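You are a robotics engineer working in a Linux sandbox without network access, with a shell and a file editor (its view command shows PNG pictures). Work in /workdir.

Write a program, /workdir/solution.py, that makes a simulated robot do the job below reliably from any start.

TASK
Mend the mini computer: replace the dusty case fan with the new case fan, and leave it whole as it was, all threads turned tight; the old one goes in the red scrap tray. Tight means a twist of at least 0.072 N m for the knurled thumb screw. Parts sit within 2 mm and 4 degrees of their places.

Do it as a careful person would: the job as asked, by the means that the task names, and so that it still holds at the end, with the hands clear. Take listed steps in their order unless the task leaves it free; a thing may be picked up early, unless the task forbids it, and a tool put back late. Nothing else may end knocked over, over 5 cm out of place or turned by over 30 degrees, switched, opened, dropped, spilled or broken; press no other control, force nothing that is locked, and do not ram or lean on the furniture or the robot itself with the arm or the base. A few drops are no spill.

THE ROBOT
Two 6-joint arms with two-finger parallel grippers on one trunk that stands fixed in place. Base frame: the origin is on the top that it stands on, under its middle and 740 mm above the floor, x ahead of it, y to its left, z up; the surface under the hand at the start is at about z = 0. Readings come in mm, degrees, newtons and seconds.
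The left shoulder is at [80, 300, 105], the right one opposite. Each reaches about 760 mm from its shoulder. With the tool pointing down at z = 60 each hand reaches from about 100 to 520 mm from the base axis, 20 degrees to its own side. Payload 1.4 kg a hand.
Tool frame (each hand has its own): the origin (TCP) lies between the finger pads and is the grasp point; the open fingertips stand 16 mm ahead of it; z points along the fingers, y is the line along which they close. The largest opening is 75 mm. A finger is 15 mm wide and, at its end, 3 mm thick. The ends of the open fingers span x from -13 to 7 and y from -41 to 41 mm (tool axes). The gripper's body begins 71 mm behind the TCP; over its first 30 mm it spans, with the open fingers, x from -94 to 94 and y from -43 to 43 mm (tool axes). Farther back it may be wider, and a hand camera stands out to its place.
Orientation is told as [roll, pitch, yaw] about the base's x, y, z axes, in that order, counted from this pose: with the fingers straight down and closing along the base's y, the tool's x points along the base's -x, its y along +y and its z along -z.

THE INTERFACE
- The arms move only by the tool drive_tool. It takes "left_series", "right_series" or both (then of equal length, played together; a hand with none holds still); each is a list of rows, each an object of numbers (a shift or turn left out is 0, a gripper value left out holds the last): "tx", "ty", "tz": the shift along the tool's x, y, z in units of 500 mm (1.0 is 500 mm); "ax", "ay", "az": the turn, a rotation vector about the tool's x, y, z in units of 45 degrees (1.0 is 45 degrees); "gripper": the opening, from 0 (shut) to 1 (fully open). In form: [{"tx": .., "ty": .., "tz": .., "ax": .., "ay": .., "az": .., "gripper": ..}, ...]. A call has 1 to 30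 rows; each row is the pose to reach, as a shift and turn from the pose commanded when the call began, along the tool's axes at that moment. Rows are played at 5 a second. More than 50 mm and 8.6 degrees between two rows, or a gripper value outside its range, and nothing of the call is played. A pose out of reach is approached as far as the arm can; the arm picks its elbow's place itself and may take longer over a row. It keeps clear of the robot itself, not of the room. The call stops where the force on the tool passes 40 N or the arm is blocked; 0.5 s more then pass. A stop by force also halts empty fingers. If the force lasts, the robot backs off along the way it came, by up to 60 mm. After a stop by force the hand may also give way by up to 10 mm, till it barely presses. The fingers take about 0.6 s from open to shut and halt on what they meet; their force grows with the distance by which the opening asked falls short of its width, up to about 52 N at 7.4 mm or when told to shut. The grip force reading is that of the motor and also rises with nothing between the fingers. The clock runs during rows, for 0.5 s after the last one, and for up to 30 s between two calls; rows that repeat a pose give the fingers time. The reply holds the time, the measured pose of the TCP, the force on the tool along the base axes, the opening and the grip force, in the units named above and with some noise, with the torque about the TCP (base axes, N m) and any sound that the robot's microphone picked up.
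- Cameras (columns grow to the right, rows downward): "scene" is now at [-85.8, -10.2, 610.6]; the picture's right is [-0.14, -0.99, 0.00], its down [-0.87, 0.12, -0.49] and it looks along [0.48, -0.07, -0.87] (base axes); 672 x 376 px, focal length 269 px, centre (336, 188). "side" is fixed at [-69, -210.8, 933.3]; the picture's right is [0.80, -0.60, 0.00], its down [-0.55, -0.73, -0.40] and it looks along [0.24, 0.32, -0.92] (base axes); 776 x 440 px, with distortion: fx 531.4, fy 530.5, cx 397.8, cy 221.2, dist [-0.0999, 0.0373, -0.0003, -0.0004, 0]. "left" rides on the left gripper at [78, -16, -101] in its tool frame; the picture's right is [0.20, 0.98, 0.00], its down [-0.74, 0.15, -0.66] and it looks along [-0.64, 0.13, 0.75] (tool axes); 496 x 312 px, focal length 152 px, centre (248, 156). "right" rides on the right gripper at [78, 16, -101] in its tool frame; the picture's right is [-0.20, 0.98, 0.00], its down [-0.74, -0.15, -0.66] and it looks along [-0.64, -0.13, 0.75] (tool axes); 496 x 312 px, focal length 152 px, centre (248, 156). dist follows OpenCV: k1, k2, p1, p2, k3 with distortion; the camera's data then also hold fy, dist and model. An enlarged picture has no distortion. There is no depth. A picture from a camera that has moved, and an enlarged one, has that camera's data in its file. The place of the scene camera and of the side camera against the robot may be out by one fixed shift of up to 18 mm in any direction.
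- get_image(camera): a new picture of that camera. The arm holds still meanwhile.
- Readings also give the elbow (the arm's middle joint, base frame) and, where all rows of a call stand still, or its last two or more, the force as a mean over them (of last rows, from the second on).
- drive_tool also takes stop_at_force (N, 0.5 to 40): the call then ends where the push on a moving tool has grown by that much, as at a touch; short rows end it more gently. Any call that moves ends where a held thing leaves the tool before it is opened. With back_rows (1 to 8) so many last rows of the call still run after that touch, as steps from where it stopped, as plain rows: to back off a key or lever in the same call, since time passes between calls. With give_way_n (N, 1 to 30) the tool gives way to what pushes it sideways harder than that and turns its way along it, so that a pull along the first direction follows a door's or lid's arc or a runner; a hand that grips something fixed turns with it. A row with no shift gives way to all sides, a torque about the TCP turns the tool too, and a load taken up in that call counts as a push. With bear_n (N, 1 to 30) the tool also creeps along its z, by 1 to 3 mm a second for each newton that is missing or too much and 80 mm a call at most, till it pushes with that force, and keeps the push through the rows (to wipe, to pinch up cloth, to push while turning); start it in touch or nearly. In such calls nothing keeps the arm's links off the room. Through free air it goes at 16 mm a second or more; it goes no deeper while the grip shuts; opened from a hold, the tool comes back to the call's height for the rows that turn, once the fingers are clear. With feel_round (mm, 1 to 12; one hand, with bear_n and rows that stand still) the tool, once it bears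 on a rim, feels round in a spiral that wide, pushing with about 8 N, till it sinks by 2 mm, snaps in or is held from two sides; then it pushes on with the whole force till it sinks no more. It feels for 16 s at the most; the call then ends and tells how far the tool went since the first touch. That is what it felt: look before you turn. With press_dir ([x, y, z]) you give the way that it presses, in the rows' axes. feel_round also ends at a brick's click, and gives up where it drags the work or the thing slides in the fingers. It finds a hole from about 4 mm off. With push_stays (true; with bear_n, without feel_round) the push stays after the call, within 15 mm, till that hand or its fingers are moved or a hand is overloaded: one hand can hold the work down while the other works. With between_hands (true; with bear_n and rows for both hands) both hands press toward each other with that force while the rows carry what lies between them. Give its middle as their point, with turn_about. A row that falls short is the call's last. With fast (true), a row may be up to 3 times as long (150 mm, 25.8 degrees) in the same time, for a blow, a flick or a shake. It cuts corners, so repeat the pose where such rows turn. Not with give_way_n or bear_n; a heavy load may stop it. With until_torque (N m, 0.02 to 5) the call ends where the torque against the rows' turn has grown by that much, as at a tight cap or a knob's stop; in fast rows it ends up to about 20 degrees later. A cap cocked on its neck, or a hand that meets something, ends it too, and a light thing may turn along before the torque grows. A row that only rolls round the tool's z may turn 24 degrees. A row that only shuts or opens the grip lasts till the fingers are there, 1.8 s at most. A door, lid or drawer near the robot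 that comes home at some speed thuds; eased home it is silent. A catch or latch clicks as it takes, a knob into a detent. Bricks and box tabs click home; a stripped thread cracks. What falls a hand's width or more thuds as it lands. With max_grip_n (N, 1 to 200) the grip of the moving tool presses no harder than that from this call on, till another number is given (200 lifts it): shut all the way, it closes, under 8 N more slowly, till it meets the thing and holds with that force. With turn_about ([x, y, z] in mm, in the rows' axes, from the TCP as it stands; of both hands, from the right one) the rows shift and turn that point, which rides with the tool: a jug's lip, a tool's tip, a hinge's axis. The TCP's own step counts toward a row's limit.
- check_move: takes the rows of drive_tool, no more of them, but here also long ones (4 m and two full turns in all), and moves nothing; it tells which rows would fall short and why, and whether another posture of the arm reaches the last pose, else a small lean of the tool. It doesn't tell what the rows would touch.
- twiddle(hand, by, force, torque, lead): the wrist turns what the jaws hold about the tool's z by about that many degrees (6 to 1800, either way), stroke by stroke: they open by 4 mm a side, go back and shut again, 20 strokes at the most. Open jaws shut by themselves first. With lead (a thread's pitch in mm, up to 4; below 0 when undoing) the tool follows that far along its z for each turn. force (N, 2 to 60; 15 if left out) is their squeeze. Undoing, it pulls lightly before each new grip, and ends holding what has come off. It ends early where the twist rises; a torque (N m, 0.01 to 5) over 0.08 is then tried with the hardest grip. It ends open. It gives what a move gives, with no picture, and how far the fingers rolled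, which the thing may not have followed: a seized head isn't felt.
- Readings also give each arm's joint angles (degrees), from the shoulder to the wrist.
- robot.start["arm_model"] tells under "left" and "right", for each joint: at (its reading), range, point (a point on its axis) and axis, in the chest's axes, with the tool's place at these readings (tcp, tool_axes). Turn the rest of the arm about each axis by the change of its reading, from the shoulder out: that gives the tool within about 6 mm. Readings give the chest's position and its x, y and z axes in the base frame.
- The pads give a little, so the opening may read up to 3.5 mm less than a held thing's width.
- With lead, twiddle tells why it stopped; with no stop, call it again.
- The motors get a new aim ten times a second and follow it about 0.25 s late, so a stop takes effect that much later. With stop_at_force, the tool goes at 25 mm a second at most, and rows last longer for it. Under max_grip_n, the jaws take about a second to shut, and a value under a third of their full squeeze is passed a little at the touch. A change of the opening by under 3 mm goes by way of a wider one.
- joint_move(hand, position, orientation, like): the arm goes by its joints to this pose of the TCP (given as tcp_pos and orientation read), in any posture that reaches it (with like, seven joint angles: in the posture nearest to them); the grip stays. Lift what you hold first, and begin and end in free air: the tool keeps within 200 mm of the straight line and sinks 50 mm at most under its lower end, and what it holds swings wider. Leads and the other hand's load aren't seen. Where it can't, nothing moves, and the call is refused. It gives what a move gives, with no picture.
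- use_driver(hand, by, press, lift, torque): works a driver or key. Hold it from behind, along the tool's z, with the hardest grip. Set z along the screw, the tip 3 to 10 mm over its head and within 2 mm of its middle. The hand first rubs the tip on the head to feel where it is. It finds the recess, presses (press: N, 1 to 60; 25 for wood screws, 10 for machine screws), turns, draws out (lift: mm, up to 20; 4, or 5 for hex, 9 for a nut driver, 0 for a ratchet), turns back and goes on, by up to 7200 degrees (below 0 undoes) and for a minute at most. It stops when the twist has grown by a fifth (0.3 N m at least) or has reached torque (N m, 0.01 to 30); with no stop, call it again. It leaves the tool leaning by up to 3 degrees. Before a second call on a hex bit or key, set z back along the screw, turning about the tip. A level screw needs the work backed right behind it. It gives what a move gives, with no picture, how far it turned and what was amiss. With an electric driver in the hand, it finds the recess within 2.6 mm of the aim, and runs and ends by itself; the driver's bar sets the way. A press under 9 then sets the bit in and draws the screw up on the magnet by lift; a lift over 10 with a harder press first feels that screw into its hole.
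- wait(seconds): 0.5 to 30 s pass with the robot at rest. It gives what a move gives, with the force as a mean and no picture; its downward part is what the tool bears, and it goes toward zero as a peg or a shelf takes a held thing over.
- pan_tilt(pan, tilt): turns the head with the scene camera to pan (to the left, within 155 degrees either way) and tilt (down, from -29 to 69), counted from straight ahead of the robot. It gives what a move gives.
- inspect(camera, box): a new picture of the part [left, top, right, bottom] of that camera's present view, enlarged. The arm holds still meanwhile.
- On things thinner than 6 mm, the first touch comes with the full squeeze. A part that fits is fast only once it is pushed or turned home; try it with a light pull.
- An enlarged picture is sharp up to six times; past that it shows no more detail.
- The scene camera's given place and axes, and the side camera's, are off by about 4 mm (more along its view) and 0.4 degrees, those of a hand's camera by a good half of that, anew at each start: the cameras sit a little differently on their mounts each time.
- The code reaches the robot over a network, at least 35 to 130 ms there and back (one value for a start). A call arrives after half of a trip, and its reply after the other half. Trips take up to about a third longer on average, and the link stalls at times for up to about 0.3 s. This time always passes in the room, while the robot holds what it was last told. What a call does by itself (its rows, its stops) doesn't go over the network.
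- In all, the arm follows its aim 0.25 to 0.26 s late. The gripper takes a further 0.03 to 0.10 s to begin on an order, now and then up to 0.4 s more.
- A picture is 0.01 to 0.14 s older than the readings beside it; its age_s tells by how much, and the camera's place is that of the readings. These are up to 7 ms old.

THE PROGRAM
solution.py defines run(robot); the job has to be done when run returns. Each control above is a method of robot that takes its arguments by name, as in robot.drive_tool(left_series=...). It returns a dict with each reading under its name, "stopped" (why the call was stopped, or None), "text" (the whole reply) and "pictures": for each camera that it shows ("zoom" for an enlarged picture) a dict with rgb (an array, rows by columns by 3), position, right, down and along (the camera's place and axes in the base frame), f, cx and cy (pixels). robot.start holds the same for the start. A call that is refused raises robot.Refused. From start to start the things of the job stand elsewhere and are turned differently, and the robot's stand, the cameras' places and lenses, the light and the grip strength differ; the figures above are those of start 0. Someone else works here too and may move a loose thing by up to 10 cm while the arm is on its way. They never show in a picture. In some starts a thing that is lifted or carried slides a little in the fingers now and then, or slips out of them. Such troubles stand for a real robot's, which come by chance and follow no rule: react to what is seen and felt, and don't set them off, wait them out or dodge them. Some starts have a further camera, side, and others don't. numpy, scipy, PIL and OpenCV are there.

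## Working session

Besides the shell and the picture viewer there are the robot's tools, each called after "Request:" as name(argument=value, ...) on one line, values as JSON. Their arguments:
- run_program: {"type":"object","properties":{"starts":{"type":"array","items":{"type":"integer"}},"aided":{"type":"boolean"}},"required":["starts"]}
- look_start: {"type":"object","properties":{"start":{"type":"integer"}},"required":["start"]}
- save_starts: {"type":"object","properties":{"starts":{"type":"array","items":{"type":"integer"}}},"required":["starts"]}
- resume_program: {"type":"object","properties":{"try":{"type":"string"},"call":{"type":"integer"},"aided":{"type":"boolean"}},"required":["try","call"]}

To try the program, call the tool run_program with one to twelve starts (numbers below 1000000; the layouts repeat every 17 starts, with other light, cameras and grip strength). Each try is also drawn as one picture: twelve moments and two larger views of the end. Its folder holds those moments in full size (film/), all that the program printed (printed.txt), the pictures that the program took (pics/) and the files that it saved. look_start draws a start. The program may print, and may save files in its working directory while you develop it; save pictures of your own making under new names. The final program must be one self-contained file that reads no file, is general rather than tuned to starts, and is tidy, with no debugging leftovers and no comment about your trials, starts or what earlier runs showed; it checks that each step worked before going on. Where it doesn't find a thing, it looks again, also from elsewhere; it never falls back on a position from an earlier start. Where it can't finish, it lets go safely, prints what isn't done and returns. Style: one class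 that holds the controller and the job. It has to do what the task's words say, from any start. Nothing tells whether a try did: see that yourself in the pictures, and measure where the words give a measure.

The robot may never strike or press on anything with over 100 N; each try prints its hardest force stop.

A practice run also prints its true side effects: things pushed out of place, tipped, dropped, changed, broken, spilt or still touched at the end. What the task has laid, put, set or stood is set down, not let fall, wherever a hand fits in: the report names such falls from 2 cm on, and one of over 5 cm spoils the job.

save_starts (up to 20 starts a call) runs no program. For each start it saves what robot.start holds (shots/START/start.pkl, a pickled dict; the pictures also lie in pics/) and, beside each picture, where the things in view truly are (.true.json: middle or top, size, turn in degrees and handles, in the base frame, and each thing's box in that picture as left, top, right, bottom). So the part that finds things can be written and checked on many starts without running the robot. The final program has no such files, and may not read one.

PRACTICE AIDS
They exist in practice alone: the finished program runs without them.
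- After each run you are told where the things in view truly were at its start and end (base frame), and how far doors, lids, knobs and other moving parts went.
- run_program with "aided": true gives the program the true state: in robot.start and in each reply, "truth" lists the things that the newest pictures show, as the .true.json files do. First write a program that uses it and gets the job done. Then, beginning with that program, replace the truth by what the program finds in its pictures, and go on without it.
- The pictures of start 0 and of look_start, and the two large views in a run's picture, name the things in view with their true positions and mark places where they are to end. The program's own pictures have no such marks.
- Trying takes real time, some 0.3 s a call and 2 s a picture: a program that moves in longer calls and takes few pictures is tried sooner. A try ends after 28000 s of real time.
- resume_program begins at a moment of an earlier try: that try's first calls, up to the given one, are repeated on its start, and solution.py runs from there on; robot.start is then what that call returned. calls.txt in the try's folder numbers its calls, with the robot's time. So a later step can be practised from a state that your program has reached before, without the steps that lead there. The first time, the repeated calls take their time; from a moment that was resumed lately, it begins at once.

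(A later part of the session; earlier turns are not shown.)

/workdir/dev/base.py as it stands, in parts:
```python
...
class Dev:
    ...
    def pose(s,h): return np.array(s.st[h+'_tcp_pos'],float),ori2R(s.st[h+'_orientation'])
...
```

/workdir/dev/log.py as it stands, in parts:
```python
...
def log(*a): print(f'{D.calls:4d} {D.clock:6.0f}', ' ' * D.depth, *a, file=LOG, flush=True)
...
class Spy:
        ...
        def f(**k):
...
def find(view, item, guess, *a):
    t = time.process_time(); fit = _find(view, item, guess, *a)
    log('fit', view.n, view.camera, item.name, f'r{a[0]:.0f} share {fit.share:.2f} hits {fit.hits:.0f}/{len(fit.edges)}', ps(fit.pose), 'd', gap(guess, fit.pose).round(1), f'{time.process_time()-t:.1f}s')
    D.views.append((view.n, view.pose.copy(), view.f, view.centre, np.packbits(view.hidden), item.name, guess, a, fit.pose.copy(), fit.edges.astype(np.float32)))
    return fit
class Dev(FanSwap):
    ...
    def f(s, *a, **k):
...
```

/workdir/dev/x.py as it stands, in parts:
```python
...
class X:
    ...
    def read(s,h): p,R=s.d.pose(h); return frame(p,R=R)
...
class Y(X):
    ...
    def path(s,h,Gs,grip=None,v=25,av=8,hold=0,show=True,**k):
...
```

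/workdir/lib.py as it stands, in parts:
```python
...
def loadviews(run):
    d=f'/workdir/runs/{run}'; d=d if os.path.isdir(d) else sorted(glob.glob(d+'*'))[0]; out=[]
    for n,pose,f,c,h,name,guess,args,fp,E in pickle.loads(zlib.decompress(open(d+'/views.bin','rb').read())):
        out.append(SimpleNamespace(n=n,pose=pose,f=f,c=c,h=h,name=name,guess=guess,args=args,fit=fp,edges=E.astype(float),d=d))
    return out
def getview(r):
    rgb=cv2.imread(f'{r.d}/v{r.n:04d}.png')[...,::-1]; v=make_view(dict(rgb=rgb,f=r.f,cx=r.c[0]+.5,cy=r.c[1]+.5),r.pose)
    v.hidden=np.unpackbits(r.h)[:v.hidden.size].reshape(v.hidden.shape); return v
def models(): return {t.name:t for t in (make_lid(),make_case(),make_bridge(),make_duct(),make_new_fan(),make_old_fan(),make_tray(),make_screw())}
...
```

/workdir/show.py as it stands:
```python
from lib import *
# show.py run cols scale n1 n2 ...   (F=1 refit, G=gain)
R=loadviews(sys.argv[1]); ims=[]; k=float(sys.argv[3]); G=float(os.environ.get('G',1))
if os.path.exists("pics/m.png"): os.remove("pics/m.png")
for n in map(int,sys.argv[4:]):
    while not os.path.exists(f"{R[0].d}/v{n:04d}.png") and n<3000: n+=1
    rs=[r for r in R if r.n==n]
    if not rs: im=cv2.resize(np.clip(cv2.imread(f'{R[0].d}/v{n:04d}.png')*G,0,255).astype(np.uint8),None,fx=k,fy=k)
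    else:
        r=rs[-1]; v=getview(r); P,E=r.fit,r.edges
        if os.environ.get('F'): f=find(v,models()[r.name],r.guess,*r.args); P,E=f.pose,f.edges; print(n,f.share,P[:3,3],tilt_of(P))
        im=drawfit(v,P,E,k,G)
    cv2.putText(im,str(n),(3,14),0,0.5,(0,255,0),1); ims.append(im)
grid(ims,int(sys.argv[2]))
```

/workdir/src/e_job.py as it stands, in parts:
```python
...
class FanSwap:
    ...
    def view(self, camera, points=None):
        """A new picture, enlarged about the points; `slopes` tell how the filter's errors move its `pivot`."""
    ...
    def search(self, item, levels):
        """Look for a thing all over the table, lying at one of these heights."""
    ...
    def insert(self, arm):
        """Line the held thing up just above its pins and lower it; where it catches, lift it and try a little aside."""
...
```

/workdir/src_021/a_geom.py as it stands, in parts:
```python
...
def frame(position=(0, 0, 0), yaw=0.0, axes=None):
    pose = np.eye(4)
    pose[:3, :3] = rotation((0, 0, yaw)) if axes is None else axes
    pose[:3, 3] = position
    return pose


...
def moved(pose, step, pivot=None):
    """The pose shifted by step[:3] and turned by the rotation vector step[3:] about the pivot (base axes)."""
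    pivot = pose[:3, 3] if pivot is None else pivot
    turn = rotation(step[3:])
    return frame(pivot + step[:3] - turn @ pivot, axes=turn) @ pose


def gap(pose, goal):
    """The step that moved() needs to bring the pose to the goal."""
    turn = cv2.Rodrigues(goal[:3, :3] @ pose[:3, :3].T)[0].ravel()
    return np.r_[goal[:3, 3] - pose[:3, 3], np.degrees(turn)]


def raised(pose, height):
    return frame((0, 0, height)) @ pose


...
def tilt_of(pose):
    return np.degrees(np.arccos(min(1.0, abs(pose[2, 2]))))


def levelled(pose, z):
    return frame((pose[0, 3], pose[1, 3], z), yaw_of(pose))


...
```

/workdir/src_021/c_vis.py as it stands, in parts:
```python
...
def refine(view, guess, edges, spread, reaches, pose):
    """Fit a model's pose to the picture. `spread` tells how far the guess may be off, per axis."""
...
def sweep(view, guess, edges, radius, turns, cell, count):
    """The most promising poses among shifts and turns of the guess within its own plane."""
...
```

View /workdir/pics/m.png

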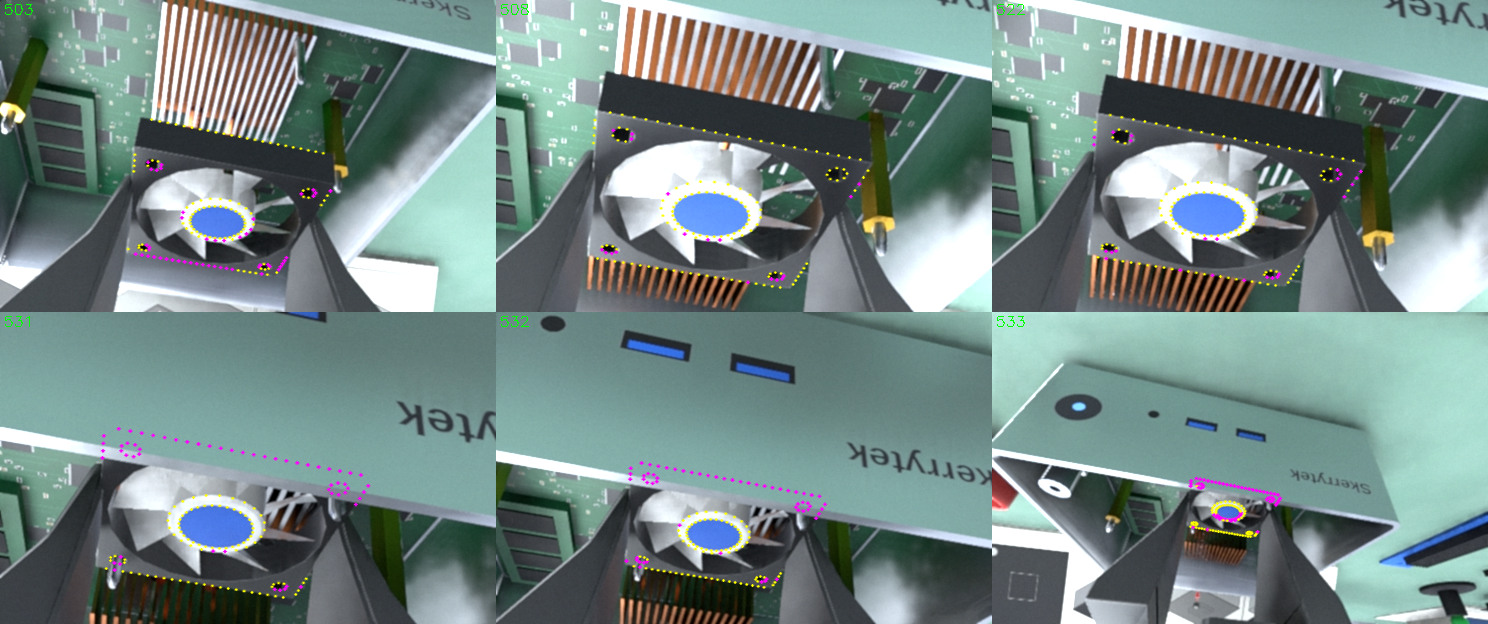

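```bash
cd /workdir && grep -l "slipped\|not where" runs/0*/log.txt; for r in 020_start11 024_start12; do echo "== $r"; for n in $(grep "RAISED" runs/$r/log.txt | awk '{print $1}' | head -3); do V=1 ./L $r/ $((n-6)) $((n)) | grep -v "check\|learn" | cut -c1-260; echo; done; done
```

```text
runs/020_start11/log.txt
runs/020_start7/log.txt
runs/021_start4/log.txt
runs/032_start23/log.txt
runs/032_start24/log.txt
runs/032_start26/log.txt
runs/032_start27/log.txt
== 020_start11
 230 538 fit 230 left air duct r48 share 0.68 hits 113/199 (277.2,36.9,89.3 y-0.9 t1.2) d [0. -0.2 0.5 1.2 -0.3 0.2] 0.4s
 230 538 TRUTH new[137,56,5]y31; duct[274,42,94]y-90; bridg[257,176,7]y1; lid[295,-352,11]y-89; screw[236,-412,13]y97; dusty[243,42,25]y-90; compu[265,30,29]y-90; tray[240,-170,15]y-90
 231 545 . l 24 [142.0,-56.0,108.1] F [-0.7,1.9,-0.8] Tz 0.04 o 53.4 
 231 545 SET_DOWN left (132.0,-68.0,0.0 y-90.0 t0.0) 
 232 548 . l 9 [138.3,-56.8,54.8] F [-0.9,1.1,2.0] Tz 0.04 o 53.4 
 232 548 glide miss [-0.6 -0.5 -0.2 0. 0.2 0.]
 233 548 fit 233 left air duct r6 share 0.96 hits 161/199 (131.3,-68.7,34.8 y-90.0 t0.6) d [-0. -0.1 -0. 0.1 0.4 -0.] 0.2s
 234 553 . l 30 {'stop_at_force': 4} [138.6,-56.2,26.7] F [-1.3,5.1,-1.9] Tz -0.02 o 53.4 !! stopped in row 21 (left hand): the force on the tool changed by as much as was asked; the commanded pose now lies on 
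 234 553 feel -> True
 234 553 feel miss [-0.7 -0. 13.7 0.1 0.3 -0.1]
 235 554 . l 14 {'stop_at_force': 4} [138.8,-56.9,26.4] F [0.4,-4.6,2.2] Tz -0.04 o 53.4 !! stopped in row 4 (left hand): the force on the tool changed by as much as was asked; the commanded pose now lies on th
 235 554 feel -> True
 235 554 feel miss [-0.5 -0.6 13.3 0.1 0.1 -0.1]
 236 556 . l 13 {'stop_at_force': 4} [138.5,-56.9,26.4] F [1.5,-4.0,1.6] Tz -0.02 o 53.4 !! stopped in row 3 (left hand): the force on the tool changed by as much as was asked; the commanded pose now lies on th
 236 556 feel -> True
 236 556 feel miss [-0.8 -0.7 13.2 0.1 -0. -0.2]
 236 556 RAISED set_down RuntimeError('something is in the way under the air duct')
 236 556 TRUTH new[137,56,5]y31; duct[130,-66,5]y-179; lid[295,-352,11]y-89; screw[236,-412,13]y97; tray[240,-170,15]y-90; compu[265,30,29]y-90
 236 556 BACK_OFF 

 321 711 . r 5 [134.7,58.2,39.0] F [-6.4,-2.8,10.1] Tz -0.1 o 61.0 
 321 711 glide miss [-2.9 -3.4 3.3 -0.7 0.8 -0.3]
 322 711 fit 322 right new fan r6 share 0.93 hits 167/272 (144.0,55.5,-0.8 y29.9 t0.3) d [0.7 -0.2 -0.4 -0. -0.2 -0.] 0.2s
 323 713 . r 5 [134.8,58.0,38.5] F [-4.0,2.4,18.1] Tz -0.07 o 61.0 
 323 713 glide miss [-3.4 -3.4 3.2 -0.7 1. -0.3]
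 324 713 fit 324 right new fan r6 share 0.93 hits 168/272 (144.1,55.4,-1.4 y29.9 t0.3) d [0. -0.1 -0.5 -0. 0. 0.] 0.3s
 325 715 . r 5 [135.0,58.0,38.0] F [-4.6,3.6,20.8] Tz -0.07 o 60.8 
 325 715 glide miss [-3.2 -3.4 2.5 -0.6 0.8 -0.3]
 326 715 fit 326 right new fan r6 share 0.93 hits 167/272 (144.3,55.1,-2.3 y29.8 t0.2) d [0.2 -0.3 -0.9 -0.1 0. -0.1] 0.2s
 327 717 . r 17 {'stop_at_force': 8} [133.3,58.1,39.1] F [-1.7,0.6,4.5] Tz 0.05 o 61.0 !! stopped in row 6 (right hand): the force on the tool changed by as much as was asked; the commanded pose now lies on the
 327 717 feel -> True
 327 717 feel miss [-3.5 -3.5 18.5 -0.1 0.6 -0.2]
 327 717 RAISED pick RuntimeError('the fingers did not get the new fan')
 327 717 TRUTH new[137,56,5]y31; duct[130,-68,5]y-179; lid[295,-352,11]y-89; screw[236,-412,13]y97; compu[265,30,29]y-90; tray[240,-170,15]y-90
 327 717 BACK_OFF 

 396 821 fit 396 left air duct r6 share 0.98 hits 194/199 (131.7,-70.6,6.4 y-89.9 t0.9) d [-0.2 0.2 0. -0. 0.1 0.] 0.2s
 397 824 . l 13 {'stop_at_force': 8} [139.7,-59.7,29.1] F [0.4,0.0,2.1] Tz 0.08 o 65.4 
 397 824 feel -> False
 397 824 feel miss [-0.2 -1. 0.8 -0.2 -0. -0.1]
 398 826 . l 2 {'max_grip_n': 25} [139.8,-59.9,28.3] F [-2.5,6.6,-0.3] Tz 0.04 o 53.4 
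 399 829 . l 12 {'stop_at_force': 15} [140.0,-60.0,39.2] F [-0.4,-1.4,-2.5] Tz 0.06 o 53.4 
 399 829 feel -> False
 399 829 feel miss [0.1 -0. -0.9 0.2 0. -0.1]
 400 832 . l 10 [139.8,-59.9,108.9] F [0.0,-1.5,1.5] Tz -0.01 o 53.4 
 400 832 glide miss [0.2 -0.4 -0.7 0.2 0. -0.2]
 401 832 fit 401 left air duct r6 share 0.93 hits 157/199 (131.8,-71.8,85.9 y-90.2 t0.6) d [-0.2 -0.9 -0.3 -0.1 -0.5 0.] 0.1s
 401 832 TRUTH new[243,42,25]y-90; duct[130,-71,85]y-179; lid[295,-352,11]y-89; screw[236,-412,13]y97; dusty[241,-170,9]y0; tray[240,-170,15]y-90; compu[265,30,29]y-90
 402 834 . l 24 [187.6,-22.5,109.2] F [-3.0,4.9,-1.6] Tz 0.03 o 33.8 !! stopped in row 8 (left hand): the held thing left the tool; the commanded pose is now the measured one
 402 834 RAISED build_in RuntimeError('the left arm did not arrive: stopped in row 8 (left hand): the held thing left the tool; the commanded pose is now the measured one')
 402 834 TRUTH new[243,42,25]y-90; duct[115,-69,5]y10t180; lid[295,-352,11]y-89; screw[236,-412,13]y97; dusty[241,-170,9]y0; compu[265,30,29]y-90; tray[240,-170,15]y-90
 402 834 BACK_OFF 
 402 834 BUILD_IN air duct 
 402 834 SURVEY 

== 024_start12
 482 776 . l 4 {'stop_at_force': 22} [120.9,96.7,24.8] F [-0.1,-0.8,2.7] Tz -0.03 o 65.2 
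 483 778 . l 2 {'stop_at_force': 22} [120.8,96.5,23.0] F [-0.3,1.5,2.0] Tz -0.05 o 65.2 
 483 778 feel miss [0.2 -0. -0.1 0.1 0.1 -0.]
 484 779 . l 2 {'max_grip_n': 25} [120.7,97.1,22.4] F [1.7,-4.3,0.3] Tz -0.04 o 53.4 
 485 781 . l 4 {'stop_at_force': 22} [120.6,97.1,27.9] F [0.5,-0.5,-3.1] Tz -0.08 o 53.4 
 486 782 . l 4 {'stop_at_force': 22} [120.5,97.3,33.2] F [0.8,0.2,-3.3] Tz -0.05 o 53.4 
 486 782 feel miss [-0.1 -0.1 -0.6 -0. -0. 0.1]
 487 782 fit 487 left air duct r6 share 0.97 hits 170/199 (119.7,105.4,12.4 y-89.9 t0.4) d [-0.1 0.2 0.5 -0.2 -0.2 0.1] 0.2s
 487 782 TRUTH new[243,43,25]y90; duct[122,108,16]y179; lid[289,-344,11]y-91; screw[230,-402,13]y90; compu[265,30,29]y-90; tray[240,-170,15]y-90
 488 787 . l 30 [202.9,55.1,89.9] F [2.1,-3.7,0.6] Tz 0.07 o 37.7 !! stopped in row 21 (left hand): the held thing left the tool; the commanded pose is now the measured one
 488 787 RAISED build_in RuntimeError('the left arm did not arrive: stopped in row 21 (left hand): the held thing left the tool; the commanded pose is now the measured one')
 488 787 TRUTH new[243,43,25]y90; duct[204,63,59]y-123t22; lid[289,-344,11]y-91; screw[230,-402,13]y90; compu[265,30,29]y-90; tray[240,-170,15]y-90

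 557 1084 . r 5 [216.1,55.1,89.6] F [-4.2,-4.5,-2.4] Tz 0.07 o 65.2 
 557 1084 glide miss [-0.3 0.3 0.7 5. -2.9 -1.4]
 558 1084 fit 558 right air duct r6 share 0.84 hits 167/199 (200.8,61.3,55.3 y-30.9 t23.4) d [-0.2 0.1 -0.1 0.1 0.1 -0.] 0.2s
 559 1086 . r 5 [216.5,54.8,89.2] F [-4.5,-7.4,-1.6] Tz 0.05 o 65.2 
 559 1086 glide miss [0.4 -0.1 0.4 4.6 -2.8 -1.5]
 560 1086 fit 560 right air duct r6 share 0.84 hits 167/199 (200.7,60.8,55.4 y-30.9 t23.4) d [-0.1 -0.5 0.1 -0.1 0.1 0.] 0.2s
 561 1088 . r 4 {'stop_at_force': 22} [211.8,55.4,84.6] F [-1.4,-3.5,0.5] Tz 0.07 o 65.2 
 562 1089 . r 4 {'stop_at_force': 22} [208.3,55.0,78.9] F [-2.8,-5.6,0.3] Tz 0.0 o 65.2 
 563 1090 . r 3 {'stop_at_force': 22} [207.6,55.2,76.7] F [-0.4,-1.1,1.5] Tz -0.06 o 65.2 
 563 1090 feel miss [-1.4 -0.1 0.3 3.1 -1.8 -1.1]
 563 1090 RAISED pick RuntimeError('the fingers did not get the air duct')
 563 1090 TRUTH new[243,43,25]y90; duct[204,63,58]y-122t22; bridg[303,216,7]y-91; lid[289,-344,11]y-91; screw[230,-402,13]y90; compu[265,30,29]y-90; tray[240,-170,15]y-90

 601 1134 . r 4 {'stop_at_force': 22} [212.6,59.5,82.4] F [-0.6,-0.7,1.7] Tz 0.0 o 64.7 
 602 1135 . r 3 {'stop_at_force': 22} [210.8,58.8,78.9] F [-0.4,-0.9,2.1] Tz 0.02 o 64.7 
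 602 1135 feel miss [0. 0.1 0.4 0.9 -0.5 -0.2]
 603 1137 . r 2 {'max_grip_n': 25} [210.7,58.8,78.5] F [-4.7,-5.7,0.2] Tz -0.01 o 53.4 
 604 1138 . r 4 {'stop_at_force': 22} [211.5,57.7,83.6] F [5.0,6.3,0.4] Tz 0.04 o 53.4 
 605 1140 . r 4 {'stop_at_force': 22} [213.0,58.5,88.7] F [-0.6,-0.4,-3.7] Tz 0.05 o 53.4 
 605 1140 feel miss [0.8 0.3 -1.7 1.4 -0.6 -0.6]
 606 1140 fit 606 right air duct r6 share 0.86 hits 149/199 (201.3,62.4,63.5 y-31.8 t21.7) d [-0.3 0.2 0.1 -0.2 0.1 0.1] 0.2s
 606 1140 TRUTH new[243,43,25]y90; duct[204,64,67]y-123t22; lid[289,-344,11]y-91; screw[230,-402,13]y90; compu[265,30,29]y-90; tray[240,-170,15]y-90
 607 1143 . r 16 [260.4,41.5,92.1] F [5.5,5.8,2.1] Tz 0.05 o 41.5 !! stopped in row 13 (right hand): the held thing left the tool; the commanded pose is now the measured one
 607 1143 RAISED build_in RuntimeError('the right arm did not arrive: stopped in row 13 (right hand): the held thing left the tool; the commanded pose is now the measured one')
 607 1143 TRUTH new[243,43,25]y90; duct[258,47,41]y-103t7; lid[289,-344,11]y-91; screw[230,-402,13]y90; compu[265,30,29]y-90; tray[240,-170,15]y-90
```

```bash
cd /workdir && ./L 032_start24/ 409 432 | cut -c1-250; python mp2.py 032_start24:7 2>&1 | tail -3; cat mp2.py
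```

```text
 412 757 fit 412 scene lid r9 share 0.98 hits 445/648 (300.1,345.0,-1.2 y-0.1 t0.1) d [0. 0. -0.1 -0. -0. -0.] 0.6s
 413 757 fit 413 scene computer r9 share 0.91 hits 382/420 (249.5,136.8,0.4 y3.1 t0.2) d [0. 0. 0. 0. -0. 0.] 0.4s
 413 757 learn [-6.28 -1.42 -5.12 -0.29 0.12 2.18] [249.62 136.81 3.07]
 414 757 fit 414 scene scrap tray r9 share 0.98 hits 116/236 (227.9,-62.3,8.5 y2.2 t2.2) d [-0.2 0. 0.3 -0.1 0.1 -0.] 0.2s
 415 757 fit 415 scene new fan r9 share 0.02 hits 4/272 (3.5,140.0,3.1 y-35.0 t1.1) d [-5.4 11.5 0.2 -0.1 -0.1 1.] 0.4s
 416 757 fit 416 scene new fan r24 share 0.15 hits 27/272 (11.3,159.4,2.2 y-30.6 t1.4) d [2.4 30.8 -0.7 -0.4 0.1 5.4] 0.6s
 416 757 SEARCH new fan [0,20,40,58] 
 417 757 fit 417 scene new fan r300 share 0.53 hits 95/272 (476.0,-80.1,5.4 y-41.8 t2.9) d [236. 199.9 5.4 2.9 0.6 -41.8] 2.2s
 417 757 fit 417 scene new fan r300 share 0.64 hits 115/272 (37.8,202.7,-1.6 y57.7 t2.0) d [-202.2 -77.3 -1.6 -2.1 -0.5 57.7] 2.4s
 418 757 fit 418 scene new fan r20 share 0.76 hits 137/272 (37.3,204.1,-1.7 y59.5 t0.3) d [-0.5 1.4 -0.1 1.7 1.1 1.8] 0.7s
 418 757 fit 418 scene dusty fan r20 share 0.69 hits 131/280 (37.3,204.0,-1.7 y59.4 t0.5) d [-0.4 1.3 -0.1 1.6 0.9 1.7] 0.8s
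 419 757 misfit -> [213.44,22.89]
 420 757 check left hand would fall short: row 7,8 (row 7: the arm would meet the robot's body; short by 94.0 mm and 14.0 degrees; no clear posture reaches the last pose from here; it 
 421 757 check left hand would fall short: row 7,8 (row 7: the arm would meet the robot's body; short by 83.0 mm and 25.0 degrees; no clear posture reaches the last pose from here; it 
 422 757 check left hand would fall short: row 7,8 (row 7: the arm would meet the robot's body; short by 73.0 mm and 0.0 degrees; no clear posture reaches the last pose from here)
 423 757 check right hand would fall short: row 6,7,8,9 (row 6: joint 6 at its end (1 is at the shoulder); short by 9.0 mm and 3.0 degrees; no clear posture reaches the last pose fro
 424 757 check right hand would fall short: row 8,9 (row 8: the arm would meet the robot's body; short by 63.0 mm and 6.0 degrees; no clear posture reaches the last pose from here)
 425 757 check right hand would fall short: row 6,7,8,9 (row 6: joint 6 at its end (1 is at the shoulder); short by 9.0 mm and 3.0 degrees; no clear posture reaches the last pose fro
 426 757 check right hand would fall short: row 8,9 (row 8: the arm would meet the robot's body; short by 62.0 mm and 6.0 degrees; no clear posture reaches the last pose from here)
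 426 757 RAISED plan RuntimeError('no hand can take the new fan to its place')
 426 757 TRUTH new[55,205,5]y57; duct[469,391,5]y-2; bridg[134,102,7]y-92; lid[323,334,11]y-92; screw[262,277,13]y81; dusty[241,-70,9]y-90
 427 757 check left hand would fall short: row 7,8 (row 7: the arm would meet the robot's body; short by 94.0 mm and 14.0 degrees; no clear posture reaches the last pose from here; it 
 428 757 check left hand would fall short: row 7,8 (row 7: the arm would meet the robot's body; short by 83.0 mm and 25.0 degrees; no clear posture reaches the last pose from here; it 
 429 757 check left hand would fall short: row 7,8 (row 7: the arm would meet the robot's body; short by 73.0 mm and 0.0 degrees; no clear posture reaches the last pose from here)
 430 757 check right hand would fall short: row 6,7,8,9 (row 6: joint 6 at its end (1 is at the shoulder); short by 9.0 mm and 3.0 degrees; no clear posture reaches the last pose fro
 431 757 check right hand would fall short: row 8,9 (row 8: the arm would meet the robot's body; short by 63.0 mm and 6.0 degrees; no clear posture reaches the last pose from here)
 432 757 check right hand would fall short: row 6,7,8,9 (row 6: joint 6 at its end (1 is at the shoulder); short by 9.0 mm and 3.0 degrees; no clear posture reaches the last pose fro
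Still running in the background as job /tmp/bash_jobs.1000/b18f9f8de162 (pid 7452).
```

```bash
kill -- -$(cat /tmp/bash_jobs.1000/b18f9f8de162/pid); cd /workdir; cat mp2.py; python show.py 032_start24/ 2 1 417 418 403 406
```

```text
import sys,os,pickle,zlib,glob
src=''.join(open(f).read() for f in sorted(glob.glob('/workdir/src/[a-z]_*.py'))); exec(src)
from lib import grid,loadviews,getview
np.set_printoptions(precision=2,suppress=True,linewidth=200)
def job_at(run,step):
    """job at the end of the step's find_part"""
    R=loadviews(run); d=pickle.loads(zlib.decompress(open(f'{R[0].d}/state{step}.bin','rb').read()))
    j=FanSwap.__new__(FanSwap)
    j.case,j.lid,j.screw,j.tray=make_case(),make_lid(),make_screw(),make_tray(); j.bridge,j.duct,j.old_fan,j.new_fan=make_bridge(),make_duct(),make_old_fan(),make_new_fan()
    for k,p in d.pop('poses').items(): getattr(j,k).pose=p
    vars(j).update(d); j.tried=[]
    fitted={r.n for r in R}; n=d['calls']+1
    while not(os.path.exists(f'{R[0].d}/v{n:04d}.png') and n not in fitted): n+=1
    p,f,c,s=d['lens']['scene']; rgb=cv2.imread(f'{R[0].d}/v{n:04d}.png')[...,::-1]
    j.view=lambda *a: make_view(dict(rgb=rgb,f=f,cx=c[0]+.5,cy=c[1]+.5),moved(p,j.state[12:18]))
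    item={2:j.lid,3:j.bridge,4:j.duct,5:j.old_fan,6:j.new_fan,7:j.duct,8:j.bridge,9:j.lid}[step]
    if item.pose is None: item.pose=j.case.pose@item.seat
    return j,item
def mapim(j):
    H=j.tops; im=cv2.applyColorMap(np.clip(H*1.2,0,255).astype(np.uint8)[::-1,::-1],cv2.COLORMAP_JET); im[H[::-1,::-1]==0]=255; im=cv2.resize(im,None,fx=2,fy=2,interpolation=cv2.INTER_NEAREST)
    for x in range(0,600,100):
        for y in range(-600,700,100): cv2.circle(im,(int((680-y)*.5),int((600-x)*.5)),2 if x or y else 5,(0,0,0),-1)
    return im
if __name__=='__main__':
    ims=[]
    for a in sys.argv[1:]:
        run,step=a.split(':'); j,item=job_at(run,int(step)); j.map_table(item); ims+=[mapim(j),j.view().rgb[...,::-1]]
    grid(ims,2)
```

View /workdir/pics/m.png

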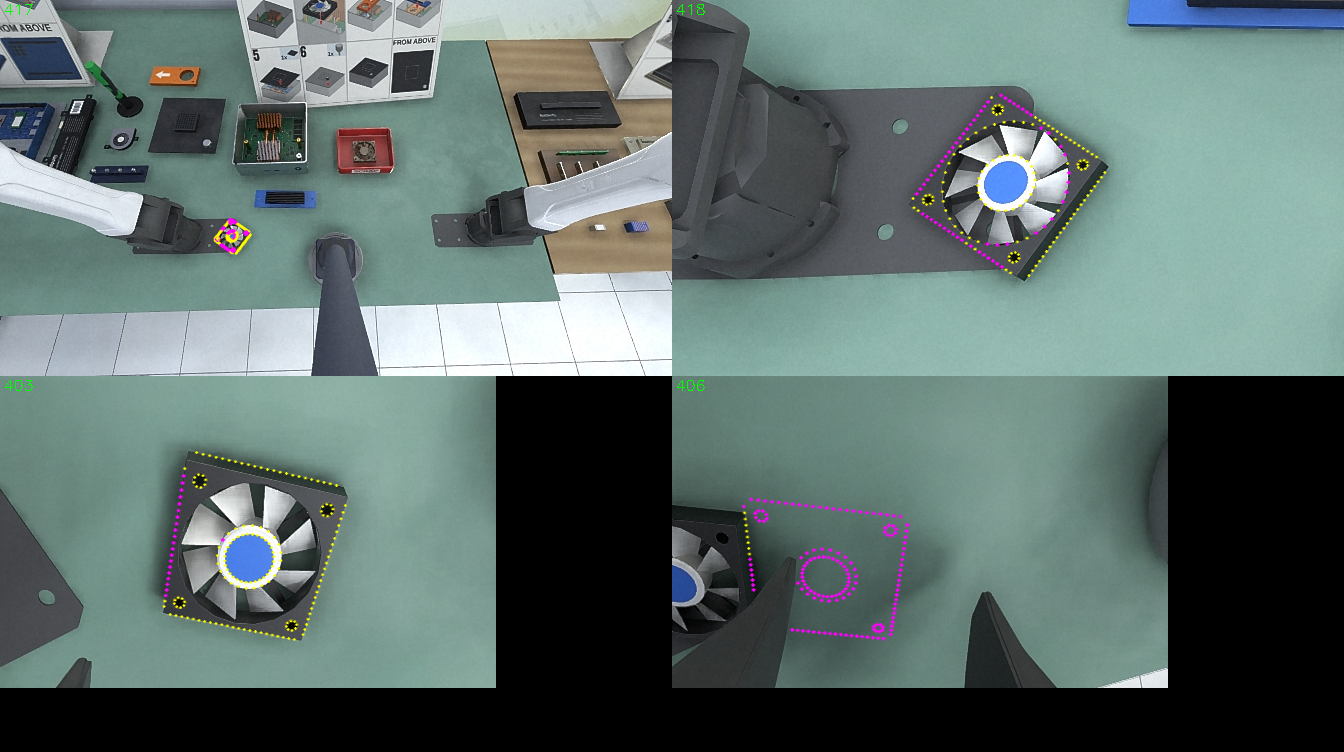

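View /workdir/runs/032_start24/film.png

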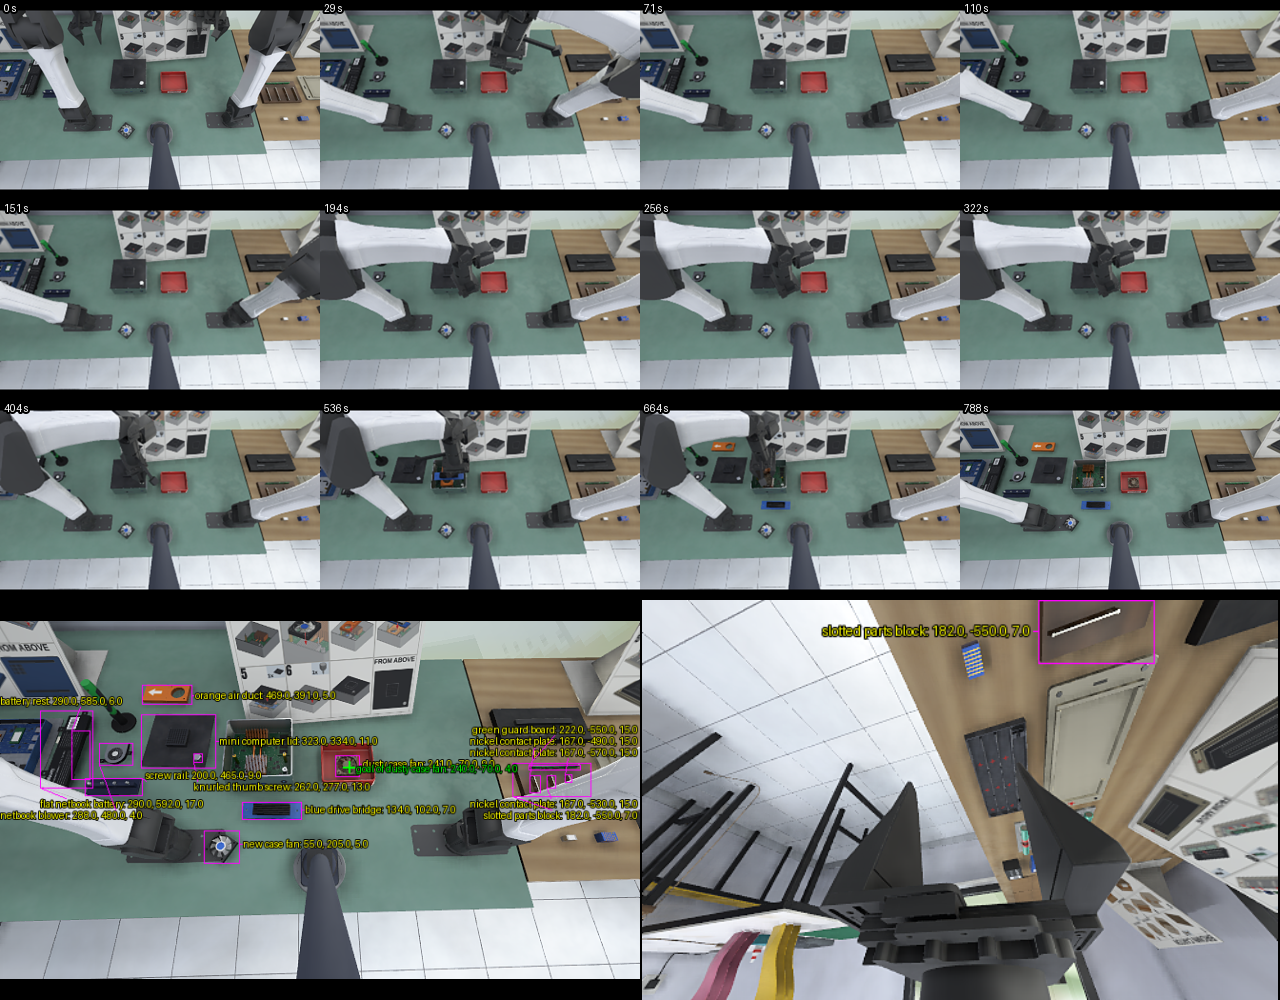

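```bash
cd /workdir && cat > /tmp/t.py <<'EOF'
import sys; sys.path.insert(0,'/workdir')
from lib import *
import re
M=models()
for r in loadviews('032_start28'):
    if r.n in (15,16,17,18,48,49,52,53) and r.name=='lid':
        v=getview(r); g=levelled(r.guess,r.guess[2,3]); f=find(v,M['lid'],g,*r.args) if r.args[0]<100 else None
        if f: print(r.n,r.args,'%.2f'%f.share,f.hits.__round__(),f.pose[:3,3],tilt_of(f.pose).round(1))
# turn in the fingers at pick
rows={}
for d in sorted(glob.glob('/workdir/runs/032_*')+glob.glob('/workdir/runs/024_*')):
    L=open(d+'/log.txt').read().split('\n')
    for i,l in enumerate(L):
        if "'max_grip_n': 25" in l:
            for m in L[i:i+9]:
                if ' fit ' in m and 'scene' not in m:
                    name=re.search(r'(left|right) (.*?) r\d',m).group(2); dd=np.array(re.search(r'd \[(.*?)\]',m).group(1).split(),float)
                    rows.setdefault(name,[]).append(round(float(np.hypot(dd[3],dd[4])),1)); break
for k,v in rows.items(): print(k,sorted(v))
EOF
timeout 500 python /tmp/t.py
```

```text
16 (20, 10, 12, 10) 0.90 406 [267.76  41.04  55.4 ] 0.4
17 (np.float64(6.0), np.float64(2.0), np.float64(2.5), np.float64(1.2)) 0.81 367 [272.88  41.03  55.53] 0.4
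18 (np.float64(18.0), np.float64(6.0), np.float64(7.5), np.float64(3.5999999999999996)) 0.90 406 [267.73  41.04  55.41] 0.4
48 (np.float64(9.0), np.float64(3.0), np.float64(3.75), np.float64(1.7999999999999998)) 0.52 234 [275.51  25.2   47.04] 4.5
49 (np.float64(24.0), np.float64(8.0), np.float64(10.0), np.float64(4.8)) 0.85 385 [270.39  41.    53.89] 3.3
52 (np.float64(6.0), np.float64(2.0), np.float64(2.5), np.float64(1.2)) 0.90 408 [267.33  25.45  53.31] 1.6
53 (np.float64(18.0), np.float64(6.0), np.float64(7.5), np.float64(3.5999999999999996)) 0.90 406 [267.3   25.47  53.36] 1.8
lid [0.0, 0.0, 0.0, 0.0, 0.0, 0.0, 0.0, 0.0, 0.0, 0.1, 0.1, 0.1, 0.1, 0.1, 0.1, 0.1, 0.1, 0.1, 0.1, 0.1, 0.1, 0.1, 0.1, 0.1, 0.1, 0.1, 0.1, 0.1, 0.1, 0.1, 0.1, 0.2, 0.2, 6.6]
drive bridge [0.1, 0.1, 0.1, 0.1, 0.2, 0.2, 0.2, 0.2, 0.2, 0.2, 0.2, 0.2, 0.2, 0.2, 0.3, 0.3, 0.3, 0.3, 0.3, 0.3, 0.3, 0.3, 0.3, 0.3, 0.4, 0.4, 0.4, 0.4, 0.4, 0.5, 0.5, 0.7, 0.9]
air duct [0.0, 0.0, 0.0, 0.0, 0.1, 0.1, 0.1, 0.1, 0.1, 0.1, 0.1, 0.1, 0.1, 0.1, 0.1, 0.1, 0.1, 0.1, 0.1, 0.1, 0.1, 0.1, 0.1, 0.2, 0.2, 0.2, 0.2, 0.2, 0.2, 0.2, 0.3, 0.3, 0.4, 0.4, 0.9]
dusty fan [0.0, 0.0, 0.0, 0.1, 0.1, 0.1, 0.1, 0.1, 0.1, 0.1, 0.1, 0.1, 0.1, 0.2, 0.2, 0.3, 0.4]
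new fan [0.0, 0.0, 0.0, 0.0, 0.0, 0.1, 0.1, 0.1, 0.1, 0.1, 0.2, 0.2, 0.2, 0.3, 0.3, 0.3, 0.3, 0.4]
```

```bash
cd /workdir && cat reg.py; cat > /tmp/t.py <<'EOF'
import re,glob,numpy as np,os
for d in sorted(glob.glob('/workdir/runs/032_*')):
    R={}
    for l in open(d+'/log.txt'):
        m=re.search(r'fit \d+ (\w+) (.*?) r(\d+) share ([\d.]+)',l)
        if m and int(m.group(3))<20: R.setdefault((m.group(1)=='scene',m.group(2)),[]).append(float(m.group(4)))
    print(os.path.basename(d),' | '.join(f"{'S' if k[0] else 'h'} {k[1][:5]} {np.percentile(v,10):.2f} {np.median(v):.2f}" for k,v in sorted(R.items())))
EOF
python /tmp/t.py
```

```text
from lib import *
import collections,time
# regression: perturbed guesses on recorded views
M=models(); rng=np.random.default_rng(1); groups=collections.defaultdict(list)
only=os.environ.get('ONLY','')
for run in sorted(glob.glob('runs/02[0-9]_*')):
    if not os.path.exists(run+'/views.bin'): continue
    last=None
    for r in loadviews(run[5:]+'/'):
        if r.args[0]>100 or r.name=='thumb screw' or only not in r.name: continue
        if last is not None and last.name==r.name and norm(gap(last.pose,r.pose))<8: continue
        last=r; groups[r.name,'sc' if r.pose[2,3]>500 else 'h','low' if r.fit[2,3]<12 and r.name not in('computer','scrap tray') else ''].append(r)
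N=int(os.environ.get('N',14))
for k,rs in sorted(groups.items()):
    rng=np.random.default_rng(1); rs=[rs[i] for i in rng.permutation(len(rs))[:N]]; bad=[]; sh=[]; tl=[]
    for r in rs:
        v=getview(r); it=M[r.name]; ref=find(v,it,r.fit,6,2,2.5,1.2)
        if ref.share<0.65: bad.append(f'LOW{os.path.basename(r.d.rstrip(chr(47)))[1:]}:{r.n}({ref.share:.2f})')
        for L in (1,3):
            d=rng.uniform(-1,1,6)*L*np.array([4,4,2.5,0.7,0.7,1.5]); f=find(v,it,moved(ref.pose,d),*L*np.array([6,2,2.5,1.2]))
            sh.append(f.share); tl.append(tilt_of(f.pose))
            if f.share<ref.share-0.1: bad.append(f'{os.path.basename(r.d.rstrip("/"))[2:]}:{r.n}L{L}({f.share:.2f}/{ref.share:.2f})')
    print(k,len(rs),'share',np.percentile(sh,[0,10,50]),'tilt',np.percentile(tl,[50,90]),' '.join(bad).replace('_start','s'),flush=True)
032_start17 h air d 0.89 0.98 | h compu 0.88 0.92 | h drive 0.84 0.86 | h dusty 0.87 0.94 | h lid 0.95 0.97 | h new f 0.76 0.88 | h scrap 0.99 0.99 | h thumb 0.90 0.93 | S air d 0.87 0.92 | S compu 0.96 0.96 | S drive 0.89 0.91 | S dusty 0.93 0.95 | S lid 0.97 0.98 | S new f 0.99 0.99 | S scrap 0.99 0.99 | S thumb 0.86 0.87
032_start18 h air d 0.80 0.96 | h compu 0.90 0.93 | h drive 0.84 0.88 | h dusty 0.77 0.86 | h lid 0.89 0.97 | h new f 0.78 0.86 | h scrap 0.98 0.98 | h thumb 0.87 0.88 | S air d 0.92 0.94 | S compu 0.95 0.95 | S drive 0.85 0.87 | S dusty 0.93 0.95 | S lid 0.96 0.97 | S new f 0.29 0.29 | S scrap 0.98 0.99 | S thumb 0.89 0.91
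032_start19 h air d 0.95 0.98 | h compu 0.86 0.92 | h drive 0.82 0.87 | h dusty 0.76 0.80 | h lid 0.92 0.95 | h new f 0.79 0.86 | h scrap 1.00 1.00 | h thumb 0.83 0.85 | S air d 0.95 0.96 | S compu 0.95 0.95 | S drive 0.84 0.90 | S dusty 0.93 0.95 | S lid 0.95 0.96 | S new f 0.14 0.52 | S scrap 0.83 0.86 | S thumb 0.93 0.93
032_start20 h air d 0.96 0.98 | h compu 0.87 0.91 | h drive 0.83 0.88 | h dusty 0.74 0.79 | h lid 0.90 0.94 | h new f 0.78 0.87 | h scrap 0.99 0.99 | h thumb 0.97 0.97 | S air d 0.86 0.90 | S compu 0.87 0.97 | S drive 0.94 0.94 | S dusty 0.90 0.93 | S lid 0.95 0.95 | S new f 0.99 0.99 | S scrap 0.99 0.99 | S thumb 0.80 0.81
032_start22 h air d 0.95 0.97 | h compu 0.92 0.95 | h drive 0.88 0.90 | h dusty 0.74 0.80 | h lid 0.94 0.97 | h new f 0.80 0.87 | h scrap 0.99 0.99 | h thumb 0.83 0.84 | S air d 0.92 0.94 | S compu 0.94 0.94 | S drive 0.81 0.84 | S dusty 0.91 0.93 | S lid 0.98 0.98 | S new f 0.99 0.99 | S scrap 0.98 0.99 | S thumb 0.88 0.89
032_start23 h air d 0.96 0.98 | h compu 0.87 0.92 | h drive 0.47 0.89 | h dusty 0.77 0.86 | h lid 0.94 0.97 | h new f 0.75 0.86 | h scrap 0.98 0.98 | h thumb 0.91 0.92 | S air d 0.97 0.97 | S compu 0.95 0.95 | S drive 0.26 0.82 | S dusty 0.93 0.94 | S lid 0.97 0.97 | S new f 0.96 0.96 | S scrap 0.99 0.99 | S thumb 0.90 0.93
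032_start24 h air d 0.94 0.97 | h drive 0.86 0.90 | h dusty 0.80 0.90 | h lid 0.96 0.98 | h new f 0.02 0.06 | h scrap 0.99 0.99 | S air d 0.88 0.88 | S compu 0.90 0.91 | S drive 0.86 0.86 | S dusty 0.92 0.92 | S lid 0.97 0.98 | S new f 0.57 0.81 | S scrap 0.98 0.98
032_start25 h air d 0.85 0.97 | h compu 0.88 0.93 | h drive 0.84 0.88 | h dusty 0.71 0.79 | h lid 0.85 0.96 | h new f 0.79 0.83 | h scrap 0.98 0.98 | h thumb 0.70 0.77 | S air d 0.89 0.91 | S compu 0.88 0.89 | S drive 0.89 0.91 | S dusty 0.93 0.95 | S lid 0.93 0.94 | S new f 0.92 0.92 | S scrap 0.94 0.97 | S thumb 0.83 0.89
032_start26 h air d 0.91 0.95 | h compu 0.71 0.84 | h drive 0.78 0.85 | h dusty 0.73 0.78 | h lid 0.73 0.93 | h new f 0.69 0.79 | h scrap 0.98 0.98 | h thumb 0.82 0.86 | S air d 0.87 0.92 | S compu 0.94 0.96 | S drive 0.89 0.91 | S dusty 0.91 0.94 | S lid 0.96 0.98 | S new f 0.99 0.99 | S scrap 0.99 0.99 | S thumb 0.85 0.87
032_start27 h air d 0.94 0.97 | h compu 0.76 0.85 | h drive 0.81 0.84 | h dusty 0.76 0.84 | h lid 0.90 0.96 | h new f 0.66 0.89 | h scrap 0.98 0.98 | h thumb 0.86 0.90 | S air d 0.92 0.94 | S compu 0.95 0.96 | S drive 0.32 0.85 | S dusty 0.90 0.93 | S lid 0.95 0.97 | S new f 0.98 0.98 | S scrap 0.99 0.99 | S thumb 0.88 0.89
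032_start28 h lid 0.92 0.96 | S compu 0.12 0.12 | S lid 0.65 0.80 | S scrap 0.68 0.99
032_start33 h air d 0.96 0.97 | h compu 0.84 0.88 | h drive 0.82 0.88 | h dusty 0.75 0.82 | h lid 0.91 0.98 | h new f 0.78 0.87 | h scrap 0.98 0.98 | h thumb 0.86 0.88 | S air d 0.96 0.96 | S compu 0.94 0.94 | S drive 0.86 0.90 | S dusty 0.92 0.94 | S lid 0.97 0.97 | S new f 0.92 0.92 | S scrap 0.98 0.99 | S thumb 0.89 0.91
```

```bash
cd /workdir && cat > /tmp/t.py <<'EOF'
import sys,time; sys.path.insert(0,'/workdir')
from lib import *
M=models(); it=M['lid']
def find2(view, item, guess, radius, turn, height, tilt):
    cell = float(np.clip(radius / 8, 1.5, 3.0))
    turn = min(turn, item.symmetry / 2)
    turns = np.linspace(-turn, turn, 2 * int(np.radians(turn) * item.size.max() / (4 * cell)) + 3)
    spread = (radius, radius, height, tilt, tilt, turn + 0.1)
    wide = int(np.clip((cell + height / 2) * view.f / norm(guess[:3, 3] - view.pose[:3, 3]) + 2, 4, 16))
    fits = []
    for edges in item.looks:
        starts = [guess] + [pose for z in (0, -1.5 * height, 1.5 * height)
                            for pose in sweep(view, raised(guess, z), edges, radius, turns, cell, 2 if radius < 10 else 4)]
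        roughs = sorted((refine(view, guess, edges, spread, (wide, (wide + 3) // 2, 3, 2), start) for start in starts),
                        key=lambda fit: -fit.hits)
        roughs = [fit for k, fit in enumerate(roughs) if all(norm(gap(fit.pose, other.pose)) > 1 for other in roughs[:k])]
        for rough in roughs[:3] + [refine(view, guess, edges, spread, (2,), guess)]:
            fits.append(refine(view, guess, np.vstack([edges] + item.details), spread, (3, 2, 2), rough.pose))
    return max(fits, key=lambda fit: fit.hits)
V=[r for r in loadviews('032_start28') if r.n in (17,18,48,49) and r.name=='lid']
for r in V:
    v=getview(r); ref=refine(v,frame((267.75,41.04,55.4),0.3),r.edges,(6,6,3,2,2,2),(3,2,2),frame((267.75,41.04,55.4),0.3))
    for F in (find,find2):
        out=[]; rng=np.random.default_rng(1); t=time.time()
        for L in (1,1.5,3,4):
            ok=0
            for k in range(8):
                d=rng.uniform(-1,1,6)*L*np.array([4,4,2.5,0.1,0.1,1.5]); f=F(v,it,moved(ref.pose,d),*L*np.array([6,2,2.5,1.2])); ok+=f.share>ref.share-0.03
            out.append(int(ok))
        print(r.n,'%.2f'%ref.share,F.__name__,out,round(time.time()-t),flush=True)
EOF
timeout 550 python /tmp/t.py
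```

```text
17 0.89 find [4, 1, 1, 0] 17
17 0.89 find2 [7, 7, 2, 0] 17
18 0.89 find [5, 1, 1, 0] 15
18 0.89 find2 [7, 6, 3, 0] 16
48 0.89 find [4, 2, 1, 0] 16
48 0.89 find2 [8, 6, 4, 0] 17
49 0.89 find [5, 1, 1, 0] 18
49 0.89 find2 [8, 3, 1, 1] 17
```

```bash
cd /workdir && python - <<'EOF'
s=open('/tmp/t.py').read()
s=s.replace("""refine(view, guess, edges, spread, (wide, (wide + 3) // 2, 3, 2), start) for start in starts),""","""refine(view, guess, edges, spread, reaches, start) for start in starts for reaches in ((wide, (wide + 3) // 2, 3, 2), (4, 3, 2))),""").replace("for F in (find,find2)","for F in (find2,)")
open('/tmp/t.py','w').write(s)
EOF
timeout 550 python /tmp/t.py
```

```text
17 0.89 find2 [8, 8, 8, 7] 20
18 0.89 find2 [8, 8, 8, 7] 21
48 0.89 find2 [8, 8, 8, 7] 19
49 0.89 find2 [8, 8, 8, 6] 21
```

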